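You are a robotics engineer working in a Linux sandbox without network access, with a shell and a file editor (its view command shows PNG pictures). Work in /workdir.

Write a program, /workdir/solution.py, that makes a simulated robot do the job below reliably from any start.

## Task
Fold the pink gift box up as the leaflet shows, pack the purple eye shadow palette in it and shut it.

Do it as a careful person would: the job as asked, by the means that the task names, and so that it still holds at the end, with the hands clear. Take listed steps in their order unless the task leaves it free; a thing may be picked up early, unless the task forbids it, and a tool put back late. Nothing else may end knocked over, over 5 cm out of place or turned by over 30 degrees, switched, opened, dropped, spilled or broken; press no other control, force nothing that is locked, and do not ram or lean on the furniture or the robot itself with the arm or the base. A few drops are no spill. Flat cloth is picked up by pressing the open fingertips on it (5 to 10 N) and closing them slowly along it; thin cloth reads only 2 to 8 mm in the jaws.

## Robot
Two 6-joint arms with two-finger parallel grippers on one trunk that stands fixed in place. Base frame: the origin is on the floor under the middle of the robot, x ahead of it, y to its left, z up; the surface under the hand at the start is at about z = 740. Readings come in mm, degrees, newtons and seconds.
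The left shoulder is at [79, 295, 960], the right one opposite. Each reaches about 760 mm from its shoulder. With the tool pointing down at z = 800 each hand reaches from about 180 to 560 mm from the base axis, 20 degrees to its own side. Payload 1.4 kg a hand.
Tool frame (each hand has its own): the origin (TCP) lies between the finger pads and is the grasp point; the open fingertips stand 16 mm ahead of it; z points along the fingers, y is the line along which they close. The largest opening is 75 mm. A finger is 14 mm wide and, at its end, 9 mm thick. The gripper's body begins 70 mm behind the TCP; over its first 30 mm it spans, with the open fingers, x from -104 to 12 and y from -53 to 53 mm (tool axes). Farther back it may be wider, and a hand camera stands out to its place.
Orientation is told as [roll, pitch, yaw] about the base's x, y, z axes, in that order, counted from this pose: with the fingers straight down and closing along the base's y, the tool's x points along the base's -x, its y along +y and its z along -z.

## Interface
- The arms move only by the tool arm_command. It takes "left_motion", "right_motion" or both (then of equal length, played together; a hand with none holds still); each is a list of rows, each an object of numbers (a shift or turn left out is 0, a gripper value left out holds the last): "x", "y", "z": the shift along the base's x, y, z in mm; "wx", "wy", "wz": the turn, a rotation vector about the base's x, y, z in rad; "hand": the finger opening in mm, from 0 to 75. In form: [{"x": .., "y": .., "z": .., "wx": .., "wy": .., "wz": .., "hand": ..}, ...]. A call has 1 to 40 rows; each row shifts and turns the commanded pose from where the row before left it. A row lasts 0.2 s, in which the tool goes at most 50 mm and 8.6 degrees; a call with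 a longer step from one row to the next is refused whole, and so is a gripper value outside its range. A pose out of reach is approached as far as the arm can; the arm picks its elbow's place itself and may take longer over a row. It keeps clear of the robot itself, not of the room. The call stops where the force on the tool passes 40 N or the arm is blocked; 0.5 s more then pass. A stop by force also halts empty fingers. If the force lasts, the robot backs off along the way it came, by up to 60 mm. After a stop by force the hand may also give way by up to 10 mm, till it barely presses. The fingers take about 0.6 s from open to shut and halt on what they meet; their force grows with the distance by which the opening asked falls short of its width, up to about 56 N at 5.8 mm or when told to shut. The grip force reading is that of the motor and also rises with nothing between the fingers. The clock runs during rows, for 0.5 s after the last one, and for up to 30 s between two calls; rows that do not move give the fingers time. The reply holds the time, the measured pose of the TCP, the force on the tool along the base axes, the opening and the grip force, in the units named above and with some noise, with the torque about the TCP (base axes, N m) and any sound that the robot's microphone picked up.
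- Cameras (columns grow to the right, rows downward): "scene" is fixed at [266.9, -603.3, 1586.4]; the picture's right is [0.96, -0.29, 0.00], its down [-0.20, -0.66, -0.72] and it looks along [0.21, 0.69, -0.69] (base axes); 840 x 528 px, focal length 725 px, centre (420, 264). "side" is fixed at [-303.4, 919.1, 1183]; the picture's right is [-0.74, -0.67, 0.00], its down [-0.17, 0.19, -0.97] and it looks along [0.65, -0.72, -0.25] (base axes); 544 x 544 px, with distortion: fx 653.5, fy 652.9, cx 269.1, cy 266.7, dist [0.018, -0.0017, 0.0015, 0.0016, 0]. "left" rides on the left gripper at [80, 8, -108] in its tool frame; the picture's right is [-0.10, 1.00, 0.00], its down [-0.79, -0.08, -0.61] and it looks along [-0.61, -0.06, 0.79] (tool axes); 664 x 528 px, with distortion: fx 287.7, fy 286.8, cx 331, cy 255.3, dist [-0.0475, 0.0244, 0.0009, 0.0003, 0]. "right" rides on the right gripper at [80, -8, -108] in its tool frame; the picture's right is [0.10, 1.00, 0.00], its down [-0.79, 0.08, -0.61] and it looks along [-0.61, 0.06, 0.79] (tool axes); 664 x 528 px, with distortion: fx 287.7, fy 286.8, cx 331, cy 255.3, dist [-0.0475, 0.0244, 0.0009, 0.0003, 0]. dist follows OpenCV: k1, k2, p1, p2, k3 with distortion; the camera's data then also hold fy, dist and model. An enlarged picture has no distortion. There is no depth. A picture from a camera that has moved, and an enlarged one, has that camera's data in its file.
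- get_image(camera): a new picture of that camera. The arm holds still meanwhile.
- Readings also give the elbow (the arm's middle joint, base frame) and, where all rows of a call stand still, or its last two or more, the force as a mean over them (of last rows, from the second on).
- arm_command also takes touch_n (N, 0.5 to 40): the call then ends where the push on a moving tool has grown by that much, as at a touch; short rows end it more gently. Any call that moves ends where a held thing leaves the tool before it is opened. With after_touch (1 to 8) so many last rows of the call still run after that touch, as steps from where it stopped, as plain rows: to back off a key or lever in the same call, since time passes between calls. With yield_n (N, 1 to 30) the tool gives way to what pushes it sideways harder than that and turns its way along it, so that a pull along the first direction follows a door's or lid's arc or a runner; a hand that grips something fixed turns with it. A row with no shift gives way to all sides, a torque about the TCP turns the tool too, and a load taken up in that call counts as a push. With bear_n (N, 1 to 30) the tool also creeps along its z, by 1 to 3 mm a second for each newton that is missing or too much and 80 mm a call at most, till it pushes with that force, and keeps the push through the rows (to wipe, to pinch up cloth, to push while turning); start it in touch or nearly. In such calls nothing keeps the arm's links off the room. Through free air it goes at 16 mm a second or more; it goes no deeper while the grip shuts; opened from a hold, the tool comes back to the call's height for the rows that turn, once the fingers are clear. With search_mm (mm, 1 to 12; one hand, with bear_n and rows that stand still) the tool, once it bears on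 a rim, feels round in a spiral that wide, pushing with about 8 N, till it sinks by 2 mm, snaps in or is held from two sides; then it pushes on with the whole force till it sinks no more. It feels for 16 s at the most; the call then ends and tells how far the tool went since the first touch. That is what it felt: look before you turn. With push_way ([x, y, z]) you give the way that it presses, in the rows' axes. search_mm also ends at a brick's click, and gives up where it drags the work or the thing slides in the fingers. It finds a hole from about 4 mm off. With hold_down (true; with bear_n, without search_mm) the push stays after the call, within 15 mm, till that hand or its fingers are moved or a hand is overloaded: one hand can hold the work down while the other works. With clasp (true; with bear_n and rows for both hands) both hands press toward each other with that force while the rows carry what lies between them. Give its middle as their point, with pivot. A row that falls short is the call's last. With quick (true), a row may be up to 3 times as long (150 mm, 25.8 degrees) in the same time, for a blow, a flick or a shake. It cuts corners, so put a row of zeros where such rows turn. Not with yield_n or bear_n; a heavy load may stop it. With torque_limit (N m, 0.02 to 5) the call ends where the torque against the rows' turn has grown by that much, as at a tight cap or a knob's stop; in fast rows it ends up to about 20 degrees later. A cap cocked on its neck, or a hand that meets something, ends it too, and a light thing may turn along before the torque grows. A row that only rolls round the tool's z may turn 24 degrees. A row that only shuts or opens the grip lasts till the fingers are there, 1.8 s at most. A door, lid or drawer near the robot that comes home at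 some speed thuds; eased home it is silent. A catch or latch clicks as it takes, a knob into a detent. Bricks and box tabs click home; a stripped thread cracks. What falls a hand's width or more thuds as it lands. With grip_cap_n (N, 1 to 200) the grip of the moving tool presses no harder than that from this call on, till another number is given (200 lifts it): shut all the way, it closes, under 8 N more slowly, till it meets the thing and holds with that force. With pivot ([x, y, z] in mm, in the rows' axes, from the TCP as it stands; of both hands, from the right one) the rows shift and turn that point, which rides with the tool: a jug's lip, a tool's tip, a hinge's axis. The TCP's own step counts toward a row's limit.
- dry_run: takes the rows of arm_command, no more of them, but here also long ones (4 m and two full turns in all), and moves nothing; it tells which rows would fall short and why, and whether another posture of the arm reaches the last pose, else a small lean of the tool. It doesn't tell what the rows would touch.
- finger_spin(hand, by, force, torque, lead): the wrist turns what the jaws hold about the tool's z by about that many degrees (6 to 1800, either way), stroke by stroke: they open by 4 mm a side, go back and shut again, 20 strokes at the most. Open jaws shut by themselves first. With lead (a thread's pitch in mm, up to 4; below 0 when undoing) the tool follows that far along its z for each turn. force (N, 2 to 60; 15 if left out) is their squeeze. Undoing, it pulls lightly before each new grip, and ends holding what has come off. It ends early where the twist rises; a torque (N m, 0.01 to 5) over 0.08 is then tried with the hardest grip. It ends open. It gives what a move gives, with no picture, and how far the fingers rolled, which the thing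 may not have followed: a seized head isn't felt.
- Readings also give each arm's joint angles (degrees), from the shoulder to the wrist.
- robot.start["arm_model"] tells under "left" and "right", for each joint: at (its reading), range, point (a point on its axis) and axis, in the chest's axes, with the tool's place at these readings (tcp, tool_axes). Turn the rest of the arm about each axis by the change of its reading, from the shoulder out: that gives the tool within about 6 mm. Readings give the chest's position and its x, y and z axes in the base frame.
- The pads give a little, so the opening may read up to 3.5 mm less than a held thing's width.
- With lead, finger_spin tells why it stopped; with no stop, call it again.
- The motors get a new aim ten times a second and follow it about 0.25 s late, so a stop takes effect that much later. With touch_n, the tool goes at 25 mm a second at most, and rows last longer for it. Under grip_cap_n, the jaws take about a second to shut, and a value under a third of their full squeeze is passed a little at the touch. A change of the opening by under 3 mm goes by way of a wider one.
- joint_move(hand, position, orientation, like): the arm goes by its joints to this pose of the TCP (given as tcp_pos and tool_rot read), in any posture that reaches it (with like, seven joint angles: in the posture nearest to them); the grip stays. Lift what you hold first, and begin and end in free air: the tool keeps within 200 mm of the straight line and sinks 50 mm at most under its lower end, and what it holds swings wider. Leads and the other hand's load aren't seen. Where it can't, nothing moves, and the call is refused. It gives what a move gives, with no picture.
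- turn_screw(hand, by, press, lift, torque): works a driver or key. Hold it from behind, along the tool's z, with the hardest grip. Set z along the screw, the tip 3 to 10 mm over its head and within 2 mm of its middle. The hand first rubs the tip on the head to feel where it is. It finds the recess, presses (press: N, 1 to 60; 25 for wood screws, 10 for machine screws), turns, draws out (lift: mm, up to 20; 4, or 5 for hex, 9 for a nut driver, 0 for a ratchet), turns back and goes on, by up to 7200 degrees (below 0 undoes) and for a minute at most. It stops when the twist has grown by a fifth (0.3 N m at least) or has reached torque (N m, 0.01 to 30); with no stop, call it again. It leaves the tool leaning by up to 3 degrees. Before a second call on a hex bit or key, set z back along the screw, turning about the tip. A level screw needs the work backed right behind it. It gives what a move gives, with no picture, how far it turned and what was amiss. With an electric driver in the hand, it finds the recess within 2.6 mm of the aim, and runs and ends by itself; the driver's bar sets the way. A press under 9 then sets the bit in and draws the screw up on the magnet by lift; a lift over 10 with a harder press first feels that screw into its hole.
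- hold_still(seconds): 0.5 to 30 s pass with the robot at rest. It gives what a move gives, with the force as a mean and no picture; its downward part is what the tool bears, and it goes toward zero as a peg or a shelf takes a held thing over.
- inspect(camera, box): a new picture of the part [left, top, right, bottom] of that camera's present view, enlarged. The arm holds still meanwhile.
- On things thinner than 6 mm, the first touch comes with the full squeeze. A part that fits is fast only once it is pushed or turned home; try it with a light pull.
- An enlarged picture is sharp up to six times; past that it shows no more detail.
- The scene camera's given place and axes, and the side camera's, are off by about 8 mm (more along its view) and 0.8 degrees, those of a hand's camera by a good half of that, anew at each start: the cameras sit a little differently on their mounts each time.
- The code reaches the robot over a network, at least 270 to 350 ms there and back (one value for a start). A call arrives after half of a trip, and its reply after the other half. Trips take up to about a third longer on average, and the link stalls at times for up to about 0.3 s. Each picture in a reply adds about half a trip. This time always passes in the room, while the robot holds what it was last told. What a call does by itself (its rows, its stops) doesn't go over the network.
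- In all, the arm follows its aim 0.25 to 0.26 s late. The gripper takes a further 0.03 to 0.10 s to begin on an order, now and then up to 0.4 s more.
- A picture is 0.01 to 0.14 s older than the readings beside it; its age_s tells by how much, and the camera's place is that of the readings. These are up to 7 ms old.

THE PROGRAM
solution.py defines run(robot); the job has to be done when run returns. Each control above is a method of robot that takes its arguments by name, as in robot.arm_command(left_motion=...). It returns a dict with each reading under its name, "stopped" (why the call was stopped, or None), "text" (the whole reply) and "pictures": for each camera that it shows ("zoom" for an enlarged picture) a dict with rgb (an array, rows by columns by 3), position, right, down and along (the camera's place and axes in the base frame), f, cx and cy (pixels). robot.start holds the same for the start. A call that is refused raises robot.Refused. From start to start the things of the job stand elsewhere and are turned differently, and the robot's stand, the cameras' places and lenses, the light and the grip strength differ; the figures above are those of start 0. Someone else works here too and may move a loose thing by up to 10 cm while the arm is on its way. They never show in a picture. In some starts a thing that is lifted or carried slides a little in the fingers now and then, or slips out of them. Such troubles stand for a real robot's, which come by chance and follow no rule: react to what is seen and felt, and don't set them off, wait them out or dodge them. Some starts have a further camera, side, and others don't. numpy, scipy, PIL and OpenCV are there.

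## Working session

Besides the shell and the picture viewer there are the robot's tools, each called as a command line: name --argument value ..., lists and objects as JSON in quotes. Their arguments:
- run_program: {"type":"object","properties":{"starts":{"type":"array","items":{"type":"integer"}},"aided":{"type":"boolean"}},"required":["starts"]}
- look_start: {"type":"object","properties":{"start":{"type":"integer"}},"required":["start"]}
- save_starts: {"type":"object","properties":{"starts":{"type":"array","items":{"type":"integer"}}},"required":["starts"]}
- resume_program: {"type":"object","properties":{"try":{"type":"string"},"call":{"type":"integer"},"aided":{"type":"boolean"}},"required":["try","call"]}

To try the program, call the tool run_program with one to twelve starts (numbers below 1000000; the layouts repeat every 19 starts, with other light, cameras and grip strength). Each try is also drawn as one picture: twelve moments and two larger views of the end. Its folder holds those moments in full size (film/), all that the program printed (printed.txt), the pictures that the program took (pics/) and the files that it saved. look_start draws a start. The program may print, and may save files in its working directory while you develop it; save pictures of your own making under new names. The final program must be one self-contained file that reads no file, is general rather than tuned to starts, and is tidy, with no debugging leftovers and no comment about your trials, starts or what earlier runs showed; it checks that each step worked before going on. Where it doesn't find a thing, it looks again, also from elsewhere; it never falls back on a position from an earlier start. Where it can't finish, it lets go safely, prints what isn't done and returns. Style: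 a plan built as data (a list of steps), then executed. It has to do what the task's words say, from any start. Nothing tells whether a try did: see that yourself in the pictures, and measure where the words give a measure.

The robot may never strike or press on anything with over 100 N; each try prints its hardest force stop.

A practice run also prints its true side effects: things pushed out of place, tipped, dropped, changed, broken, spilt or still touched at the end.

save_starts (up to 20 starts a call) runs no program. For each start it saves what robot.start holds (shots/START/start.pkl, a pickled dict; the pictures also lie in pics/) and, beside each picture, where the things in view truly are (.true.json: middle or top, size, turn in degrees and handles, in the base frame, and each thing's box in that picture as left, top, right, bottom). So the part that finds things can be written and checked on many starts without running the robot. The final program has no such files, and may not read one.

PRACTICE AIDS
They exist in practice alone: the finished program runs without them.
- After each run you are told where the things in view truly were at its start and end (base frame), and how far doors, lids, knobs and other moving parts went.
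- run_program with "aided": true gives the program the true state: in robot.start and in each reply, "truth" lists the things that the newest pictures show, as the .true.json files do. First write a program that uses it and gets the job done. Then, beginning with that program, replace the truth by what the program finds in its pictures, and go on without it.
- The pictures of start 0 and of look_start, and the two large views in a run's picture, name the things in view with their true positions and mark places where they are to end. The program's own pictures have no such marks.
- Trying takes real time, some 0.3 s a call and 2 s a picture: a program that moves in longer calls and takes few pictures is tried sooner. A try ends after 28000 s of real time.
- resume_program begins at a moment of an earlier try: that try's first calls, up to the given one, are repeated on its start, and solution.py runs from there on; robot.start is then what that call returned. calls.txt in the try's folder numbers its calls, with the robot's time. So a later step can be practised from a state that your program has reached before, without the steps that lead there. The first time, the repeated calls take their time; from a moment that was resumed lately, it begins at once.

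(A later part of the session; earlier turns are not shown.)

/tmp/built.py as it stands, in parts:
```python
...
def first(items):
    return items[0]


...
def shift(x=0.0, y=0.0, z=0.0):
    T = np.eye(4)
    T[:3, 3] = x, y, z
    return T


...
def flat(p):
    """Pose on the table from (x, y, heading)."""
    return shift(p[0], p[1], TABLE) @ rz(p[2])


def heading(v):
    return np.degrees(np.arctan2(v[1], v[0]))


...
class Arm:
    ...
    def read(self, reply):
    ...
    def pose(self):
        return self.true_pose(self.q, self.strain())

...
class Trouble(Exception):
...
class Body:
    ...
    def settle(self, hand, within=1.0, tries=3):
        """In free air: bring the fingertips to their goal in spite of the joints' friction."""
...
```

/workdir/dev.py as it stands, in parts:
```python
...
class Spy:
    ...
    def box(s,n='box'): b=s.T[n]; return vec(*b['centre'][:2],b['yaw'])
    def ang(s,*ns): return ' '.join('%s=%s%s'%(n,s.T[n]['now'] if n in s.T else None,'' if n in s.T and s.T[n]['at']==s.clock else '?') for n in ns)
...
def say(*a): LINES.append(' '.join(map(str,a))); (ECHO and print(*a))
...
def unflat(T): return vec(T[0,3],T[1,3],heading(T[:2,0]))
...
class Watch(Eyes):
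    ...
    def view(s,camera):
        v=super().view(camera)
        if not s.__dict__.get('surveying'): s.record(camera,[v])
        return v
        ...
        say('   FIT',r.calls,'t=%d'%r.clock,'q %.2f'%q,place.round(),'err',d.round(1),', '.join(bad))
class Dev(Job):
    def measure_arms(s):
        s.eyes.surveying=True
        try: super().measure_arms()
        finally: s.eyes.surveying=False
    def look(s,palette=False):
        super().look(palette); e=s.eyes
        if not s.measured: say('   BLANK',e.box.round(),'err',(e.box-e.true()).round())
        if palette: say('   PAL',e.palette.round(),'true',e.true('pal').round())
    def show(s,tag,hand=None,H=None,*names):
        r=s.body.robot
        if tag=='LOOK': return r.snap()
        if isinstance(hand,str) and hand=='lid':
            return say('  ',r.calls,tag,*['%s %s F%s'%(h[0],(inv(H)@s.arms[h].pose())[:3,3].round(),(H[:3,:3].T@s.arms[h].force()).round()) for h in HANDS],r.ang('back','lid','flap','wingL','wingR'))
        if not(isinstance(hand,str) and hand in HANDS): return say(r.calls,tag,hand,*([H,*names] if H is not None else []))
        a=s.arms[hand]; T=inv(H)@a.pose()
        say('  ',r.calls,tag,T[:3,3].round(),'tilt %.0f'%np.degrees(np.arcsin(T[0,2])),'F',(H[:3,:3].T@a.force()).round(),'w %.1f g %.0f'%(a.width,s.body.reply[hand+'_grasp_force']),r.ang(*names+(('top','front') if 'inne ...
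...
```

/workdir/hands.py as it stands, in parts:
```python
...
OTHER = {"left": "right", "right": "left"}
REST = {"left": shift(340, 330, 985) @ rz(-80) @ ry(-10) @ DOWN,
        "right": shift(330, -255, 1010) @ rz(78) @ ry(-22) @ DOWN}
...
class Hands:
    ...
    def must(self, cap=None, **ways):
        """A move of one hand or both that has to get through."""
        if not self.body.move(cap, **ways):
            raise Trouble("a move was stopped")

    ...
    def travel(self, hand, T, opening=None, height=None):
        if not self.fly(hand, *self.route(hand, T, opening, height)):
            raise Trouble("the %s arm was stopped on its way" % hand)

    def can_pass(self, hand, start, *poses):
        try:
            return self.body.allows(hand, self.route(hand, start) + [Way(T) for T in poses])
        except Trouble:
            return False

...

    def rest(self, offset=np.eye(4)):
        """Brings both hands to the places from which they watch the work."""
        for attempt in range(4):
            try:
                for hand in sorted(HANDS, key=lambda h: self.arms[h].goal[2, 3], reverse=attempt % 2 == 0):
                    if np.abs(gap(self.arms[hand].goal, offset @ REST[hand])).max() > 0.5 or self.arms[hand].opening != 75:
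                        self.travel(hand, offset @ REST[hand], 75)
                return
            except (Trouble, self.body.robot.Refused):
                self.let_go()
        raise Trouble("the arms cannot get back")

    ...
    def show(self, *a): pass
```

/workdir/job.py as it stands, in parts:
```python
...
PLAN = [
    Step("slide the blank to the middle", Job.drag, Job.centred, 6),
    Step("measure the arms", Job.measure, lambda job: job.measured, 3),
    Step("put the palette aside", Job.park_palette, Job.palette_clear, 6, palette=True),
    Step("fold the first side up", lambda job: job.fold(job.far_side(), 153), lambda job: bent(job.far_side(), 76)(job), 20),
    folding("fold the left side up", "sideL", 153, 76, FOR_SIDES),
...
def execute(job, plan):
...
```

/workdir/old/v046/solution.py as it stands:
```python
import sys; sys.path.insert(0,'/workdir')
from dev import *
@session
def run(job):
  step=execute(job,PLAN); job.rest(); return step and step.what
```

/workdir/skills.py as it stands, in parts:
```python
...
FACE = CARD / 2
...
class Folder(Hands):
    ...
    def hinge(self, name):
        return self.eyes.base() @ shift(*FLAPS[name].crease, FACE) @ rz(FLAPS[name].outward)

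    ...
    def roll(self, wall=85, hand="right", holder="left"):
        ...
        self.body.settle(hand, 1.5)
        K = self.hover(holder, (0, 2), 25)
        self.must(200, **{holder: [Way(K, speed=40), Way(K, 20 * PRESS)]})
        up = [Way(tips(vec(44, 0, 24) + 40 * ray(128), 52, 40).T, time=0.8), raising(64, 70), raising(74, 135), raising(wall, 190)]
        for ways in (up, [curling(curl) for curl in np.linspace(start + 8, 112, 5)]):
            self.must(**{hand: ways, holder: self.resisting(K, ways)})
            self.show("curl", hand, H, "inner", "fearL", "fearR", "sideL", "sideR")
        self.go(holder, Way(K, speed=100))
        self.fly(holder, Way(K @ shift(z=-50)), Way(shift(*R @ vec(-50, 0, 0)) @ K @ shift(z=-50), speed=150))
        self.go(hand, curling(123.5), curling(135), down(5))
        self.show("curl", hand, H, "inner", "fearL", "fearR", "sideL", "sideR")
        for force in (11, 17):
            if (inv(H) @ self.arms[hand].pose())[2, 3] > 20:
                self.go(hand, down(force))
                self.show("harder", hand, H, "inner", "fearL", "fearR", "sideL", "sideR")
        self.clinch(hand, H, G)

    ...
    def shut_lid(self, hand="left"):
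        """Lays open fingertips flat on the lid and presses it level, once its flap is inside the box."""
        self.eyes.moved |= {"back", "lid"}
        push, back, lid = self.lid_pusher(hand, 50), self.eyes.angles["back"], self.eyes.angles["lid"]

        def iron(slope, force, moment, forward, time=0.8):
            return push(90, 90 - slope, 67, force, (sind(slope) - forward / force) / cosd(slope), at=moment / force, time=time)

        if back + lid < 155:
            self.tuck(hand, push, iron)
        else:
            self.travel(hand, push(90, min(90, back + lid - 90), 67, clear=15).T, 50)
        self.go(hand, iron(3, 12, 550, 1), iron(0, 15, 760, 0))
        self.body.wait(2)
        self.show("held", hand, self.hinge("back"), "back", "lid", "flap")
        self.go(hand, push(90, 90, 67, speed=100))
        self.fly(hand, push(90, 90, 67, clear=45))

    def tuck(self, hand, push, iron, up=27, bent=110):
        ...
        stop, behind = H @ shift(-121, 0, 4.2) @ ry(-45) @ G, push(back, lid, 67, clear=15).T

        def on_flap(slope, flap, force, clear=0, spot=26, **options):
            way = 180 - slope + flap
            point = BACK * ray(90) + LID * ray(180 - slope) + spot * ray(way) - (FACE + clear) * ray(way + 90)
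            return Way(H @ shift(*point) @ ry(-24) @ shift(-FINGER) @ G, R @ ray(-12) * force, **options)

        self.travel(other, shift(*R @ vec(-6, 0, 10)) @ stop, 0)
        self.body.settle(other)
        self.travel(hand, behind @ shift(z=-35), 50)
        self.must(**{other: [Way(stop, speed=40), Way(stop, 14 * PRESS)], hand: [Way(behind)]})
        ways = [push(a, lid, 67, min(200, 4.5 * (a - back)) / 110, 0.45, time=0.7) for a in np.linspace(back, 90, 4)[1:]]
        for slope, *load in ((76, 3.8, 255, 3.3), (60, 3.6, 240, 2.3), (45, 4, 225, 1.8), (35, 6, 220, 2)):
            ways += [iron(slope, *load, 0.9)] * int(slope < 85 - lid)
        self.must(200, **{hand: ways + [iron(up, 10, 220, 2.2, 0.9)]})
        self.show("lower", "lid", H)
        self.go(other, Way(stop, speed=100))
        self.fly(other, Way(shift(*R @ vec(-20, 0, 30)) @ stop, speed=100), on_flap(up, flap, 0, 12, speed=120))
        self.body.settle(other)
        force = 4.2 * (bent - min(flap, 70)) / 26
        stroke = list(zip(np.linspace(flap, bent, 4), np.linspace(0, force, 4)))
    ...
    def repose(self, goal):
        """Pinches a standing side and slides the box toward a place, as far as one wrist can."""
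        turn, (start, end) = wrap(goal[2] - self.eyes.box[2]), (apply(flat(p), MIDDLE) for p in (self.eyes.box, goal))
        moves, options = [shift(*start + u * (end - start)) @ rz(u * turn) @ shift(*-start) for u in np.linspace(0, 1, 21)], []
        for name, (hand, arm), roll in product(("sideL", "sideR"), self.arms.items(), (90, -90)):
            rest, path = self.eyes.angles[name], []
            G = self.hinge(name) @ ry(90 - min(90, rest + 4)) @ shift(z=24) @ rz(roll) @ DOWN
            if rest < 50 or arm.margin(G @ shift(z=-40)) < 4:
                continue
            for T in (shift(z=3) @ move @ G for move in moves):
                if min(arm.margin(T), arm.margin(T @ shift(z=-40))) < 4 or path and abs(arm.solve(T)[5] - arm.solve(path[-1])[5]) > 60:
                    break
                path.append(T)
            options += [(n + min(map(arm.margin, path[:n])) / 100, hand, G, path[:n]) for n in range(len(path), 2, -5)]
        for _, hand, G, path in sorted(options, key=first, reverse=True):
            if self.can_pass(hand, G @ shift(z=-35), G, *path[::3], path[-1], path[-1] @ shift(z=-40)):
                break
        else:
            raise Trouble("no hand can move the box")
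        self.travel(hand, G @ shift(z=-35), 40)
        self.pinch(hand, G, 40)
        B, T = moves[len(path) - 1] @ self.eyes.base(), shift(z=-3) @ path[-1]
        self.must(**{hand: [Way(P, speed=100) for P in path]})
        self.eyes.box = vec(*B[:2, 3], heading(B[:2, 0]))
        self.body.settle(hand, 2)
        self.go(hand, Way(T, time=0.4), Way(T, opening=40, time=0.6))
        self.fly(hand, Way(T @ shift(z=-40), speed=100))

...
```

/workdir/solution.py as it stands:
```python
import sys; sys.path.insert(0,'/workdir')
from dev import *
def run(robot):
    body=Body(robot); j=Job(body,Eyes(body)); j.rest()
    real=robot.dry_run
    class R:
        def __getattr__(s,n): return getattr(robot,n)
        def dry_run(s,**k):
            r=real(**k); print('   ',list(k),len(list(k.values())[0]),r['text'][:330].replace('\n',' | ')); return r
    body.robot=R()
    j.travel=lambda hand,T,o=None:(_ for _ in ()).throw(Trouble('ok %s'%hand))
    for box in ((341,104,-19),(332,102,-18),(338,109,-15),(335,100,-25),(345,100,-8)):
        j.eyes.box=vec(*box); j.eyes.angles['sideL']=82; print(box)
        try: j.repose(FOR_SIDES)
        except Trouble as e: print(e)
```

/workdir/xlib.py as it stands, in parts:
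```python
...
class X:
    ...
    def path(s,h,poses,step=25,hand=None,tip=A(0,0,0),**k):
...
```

```bash
cd /workdir; grep -h "other arm\|body" runs/047_*/say.txt runs/050_*/say.txt | cut -c1-150 | head; grep -h TROUBLE runs/047_*/say.txt runs/050_*/say.txt | cut -d' ' -f3- | sort | uniq -c
python - <<'E'
import re
def sub(f,a,b):
    s=open(f).read(); assert s.count(a)==1,(f,a,s.count(a)); open(f,'w').write(s.replace(a,b))
sub('hands.py','''    def rest(self, offset=np.eye(4)):
        """Brings both hands to the places from which they watch the work."""
        for attempt in range(4):
            try:
                for hand in sorted(HANDS, key=lambda h: self.arms[h].goal[2, 3], reverse=attempt % 2 == 0):
                    if np.abs(gap(self.arms[hand].goal, offset @ REST[hand])).max() > 0.5 or self.arms[hand].opening != 75:
                        self.travel(hand, offset @ REST[hand], 75)
                return
''','''    def park(self, hand, offset):
        if np.abs(gap(self.arms[hand].goal, offset @ REST[hand])).max() > 0.5 or self.arms[hand].opening != 75:
            self.travel(hand, offset @ REST[hand], 75)

    def give_way(self, hand):
        """An idle hand draws back to its own side, so that the other can reach across."""
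        self.park(hand, shift(y=-90 * self.arms[hand].sign))

    def rest(self, offset=np.eye(4)):
        """Brings both hands to the places from which they watch the work, the working ones first."""
        for attempt in range(4):
            heights = {hand: arm.goal[2, 3] for hand, arm in self.arms.items()}
            try:
                for hand in sorted(HANDS, key=lambda h: (heights[h] < 950, heights[h]), reverse=attempt % 2 == 0):
                    self.park(hand, offset)
                return
''')
sub('skills.py','''        for _, hand, G, path in sorted(options, key=first, reverse=True):
            if self.can_pass(''','''        for _, hand, G, path in sorted(options, key=first, reverse=True):
            self.give_way(OTHER[hand])
            if self.can_pass(''')
sub('dev.py','''            return say('  ',r.calls,tag,*['%s %s F%s'%(h[0],(inv(H)@s.arms[h].pose())[:3,3].round(),(H[:3,:3].T@s.arms[h].force()).round()) for h in HANDS],r.ang('back','lid','flap','wingL','wingR'))
''','''            B=s.eyes.W@flat(r.box()); H1=B@shift(0,56.6,FACE)@rz(90); tilt=lambda h:heading(-(H1[:3,:3].T@s.arms[h].pose()[:3,2])[::-2])
            say('  ',r.calls,tag,*['%s %s t%.0f F%s'%(h[0],(inv(H1)@s.arms[h].pose())[:3,3].round(),tilt(h),(H[:3,:3].T@s.arms[h].force()).round()) for h in HANDS],r.ang('back','lid','flap'),'slid',unflat(inv(H)@H1)[[0,2]].round(),'z',r.T['box']['centre'][2],'pal',unflat(inv(flat(r.box()))@flat(r.box('pal')))[:2].round())
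            if s.aborts and s.aborts[0]==tag: s.aborts=s.aborts[1:]; s.offset=0; raise Trouble('practice abort')
            return
''')
sub('dev.py','''class Dev(Job):
''','''class Dev(Job):
    aborts=(); offset=0
    def lid_pusher(s,hand,opening):
        push=super().lid_pusher(hand,opening); d=shift(*s.hinge('back')[:3,0]*s.offset*(opening>0))
        def f(*a,**k): w=push(*a,**k); w.T=d@w.T; return w
        return f
''')
sub('skills.py','''        self.must(**{other: [Way(stop, speed=40), Way(stop, 14 * PRESS)], hand: [Way(behind)]})
''','''        self.must(**{other: [Way(stop, speed=40), Way(stop, 14 * PRESS)], hand: [Way(behind)]})
        self.show("stop", "lid", H)
''')
sub('skills.py','''        self.body.settle(other)
        force = 4.2''','''        self.body.settle(other)
        self.show("ready", "lid", H)
        force = 4.2''')
sub('skills.py','''        self.show("held", hand, self.hinge("back"), "back", "lid", "flap")''','''        self.show("held", "lid", self.hinge("back"))''')
sub('dev.py','''            if s.aborts and''','''            if tag=='ready': s.eyes.view('right'); s.eyes.view('left')
            if s.aborts and''')
E
cat > stub.py <<'E'
import sys; sys.path.insert(0,'/workdir')
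from dev import *
EXP={(512,181):(12,('ready',)),(491,48):(12,('ready',)),(273,123):(0,('ready',)),(513,2):(0,('tuck',)),(384,36):(12,('tuck',)),(334,159):(-8,())}
@session
def run(job):
    job.offset,job.aborts=EXP.get(tuple(int(v) for v in job.body.robot.box()[:2]),(0,()))
    say('EXP',job.offset,job.aborts)
    execute(job,PLAN)
E
cp stub.py solution.py; python /tmp/rp.py 30 1
```

```text
   NOTE 368 ['right hand out of reach, approached as far as the arm can: row 7 (row 7: the arm would meet the other arm; short by 4.0 mm and 1.0']
   NOTE 369 ['right hand out of reach, approached as far as the arm can: row 1 (row 1: the arm would meet the other arm; short by 14.0 mm and 3.']
   NOTE 370 ['right hand out of reach, approached as far as the arm can: row 1 (row 1: the arm would meet the other arm; short by 7.0 mm and 1.0']
   NOTE 371 ['right hand out of reach, approached as far as the arm can: row 1 (row 1: the arm would meet the other arm; short by 5.0 mm and 2.0']
   NOTE 372 ['right hand out of reach, approached as far as the arm can: row 1 (row 1: the arm would meet the other arm; short by 4.0 mm and 2.0']
   NOTE 373 ['right hand out of reach, approached as far as the arm can: row 2 (row 2: the arm would meet the other arm; short by 3.0 mm and 1.0']
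   NOTE 374 ['right hand out of reach, approached as far as the arm can: row 1 (row 1: the arm would meet the other arm; short by 4.0 mm and 1.0']
   NOTE 375 ['right hand out of reach, approached as far as the arm can: row 1 (row 1: the arm would meet the other arm; short by 5.0 mm and 1.0']
   NOTE 529 ['right hand out of reach, approached as far as the arm can: row 6 (row 6: the arm would meet the other arm; short by 3.0 mm and 2.0']
   NOTE 530 ['right hand out of reach, approached as far as the arm can: row 1 (row 1: the arm would meet the other arm; short by 14.0 mm and 4.']
     16 a move was stopped
      2 the fingers do not hold the palette
      2 the fingers missed the edge
      6 the palette is not where it was
False [ 351.  199. -179.] sideL ['there is no way for the right arm']
False [ 334.  180. -152.] sideL ['there is no way for the right arm']
False [ 322.  168. -119.] sideL ['there is no way for the right arm']
False [299. 152. -91.] sideL ['there is no way for the right arm']
False [381. 163. 121.] sideL ['there is no way for the right arm']
False [359. 171. 147.] sideL ['there is no way for the right arm']
6 12 [ 0 12]
```

```bash
cd /workdir; grep -l "other arm" runs/047_*/say.txt runs/050_*/say.txt; f=$(grep -l "other arm" runs/047_*/say.txt runs/050_*/say.txt | head -1); grep -B7 -m1 "other arm" $f | cut -c1-160;  grep -B5 -A6 "NOTE 529 .*other arm" runs/0[45]*/say.txt | cut -d/ -f2- | cut -c1-200
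python - <<'E'
def sub(f,a,b):
    s=open(f).read(); assert s.count(a)==1,(f,a,s.count(a)); open(f,'w').write(s.replace(a,b))
sub('hands.py','''        """An idle hand draws back to its own side, so that the other can reach across."""
        self.park(hand, shift(y=-90 * self.arms[hand].sign))
''','''        """An idle arm swings out to its own side, so that the other can reach across."""
        arm = self.arms[hand]
        self.park(hand, arm.root @ rz(-20 * arm.sign) @ inv(arm.root))
''')
E
python /tmp/rp.py 30 1
```

```text
runs/050_start65/say.txt
   349 clinch [-2.  1.  6.] tilt 0 F [-0.  0.  0.] w 8.5 g 32 inner=110.4 top=69.7 front=90.0
   350 clinch [-2.  1.  6.] tilt 0 F [-0.  0.  0.] w 9.3 g 6 inner=110.8 top=69.2 front=90.0
   351 clinch [-5.  1.  9.] tilt 0 F [-0. -0. -1.] w 13.2 g 2 inner=107.1 top=67.0 front=89.5
   FIT 357 t=975 q 0.99 [385.  49.  -4.] err [1.7 3.5 0.1] front 50/52, top 56/43, inner 57/65
357 step roll the front wall over the ears and click it home
   364 curl [-7. -3. 38.] tilt -51 F [-4.  0.  0.] w 39.8 g 2 inner=62.1 fL=90.8 fR=90.8 sL=80.3 sR=80.3 top=38.9 front=87.3
   365 curl [-15.  -3.  35.] tilt -21 F [-5.  0. -4.] w 34.3 g 2 inner=74.1 fL=94.5 fR=94.5 sL=81.5 sR=81.5 top=35.3 front=91.1
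   NOTE 368 ['right hand out of reach, approached as far as the arm can: row 7 (row 7: the arm would meet the other arm; short by 4.0 mm and 1.0']
050_start65/say.txt-508 move [376.  50.  -5.]
050_start65/say.txt-   FIT 520 t=1384 q 0.99 [387.  50.  -3.] err [1.6 2.4 0.3] top 56/42, inner 58/68
050_start65/say.txt-520 step roll the front wall over the ears and click it home
050_start65/say.txt-   525 curl [-9.  1. 39.] tilt -51 F [-4.  0.  0.] w 39.9 g 1 inner=64.2 fL=91.4 fR=91.4 sL=80.6 sR=80.6 top=38.6 front=87.9
050_start65/say.txt-   526 curl [-16.   1.  33.] tilt -20 F [-5.  0. -4.] w 34.6 g 3 inner=79.0 fL=94.0 fR=94.0 sL=81.7 sR=81.7 top=34.1 front=91.0
050_start65/say.txt:   NOTE 529 ['right hand out of reach, approached as far as the arm can: row 6 (row 6: the arm would meet the other arm; short by 3.0 mm and 2.0']
050_start65/say.txt-   529 curl [-28.   4.  30.] tilt -11 F [0. 0. 0.] w 27.1 g 1 inner=87.8 fL=89.1 fR=89.1 sL=83.9 sR=83.9 top=44.0 front=87.2
050_start65/say.txt-   NOTE 530 ['right hand out of reach, approached as far as the arm can: row 1 (row 1: the arm would meet the other arm; short by 14.0 mm and 4.']
050_start65/say.txt-   530 harder [-27.   4.  30.] tilt -11 F [0. 0. 0.] w 30.2 g 0 inner=86.6 fL=89.1 fR=89.1 sL=84.0 sR=83.9 top=44.7 front=87.0
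050_start65/say.txt-   NOTE 531 ['right hand out of reach, approached as far as the arm can: row 1 (row 1: the arm would meet the other arm; short by 17.0 mm and 4.']
050_start65/say.txt-   531 harder [-27.   4.  30.] tilt -11 F [0. 0. 0.] w 30.2 g 0 inner=86.6 fL=89.1 fR=89.1 sL=84.0 sR=84.0 top=44.8 front=87.0
050_start65/say.txt-   NOTE 532 ['right hand out of reach, approached as far as the arm can: row 1 (row 1: the arm would meet the other arm; short by 8.0 mm and 3.0']
0 12 [0 9 3]
```

```bash
cd /workdir; sed -i 's/Way(shift(\*R @ vec(-50, 0, 0)) @ K @ shift(z=-50), speed=150))/Way(shift(*R @ vec(-80, 0, 0)) @ K @ shift(z=-50), speed=150))/' skills.py; grep -n "vec(-80, 0, 0)" skills.py; cp stub.py solution.py; python -c "import solution"
```

```text
237:        self.fly(holder, Way(K @ shift(z=-50)), Way(shift(*R @ vec(-80, 0, 0)) @ K @ shift(z=-50), speed=150))
```

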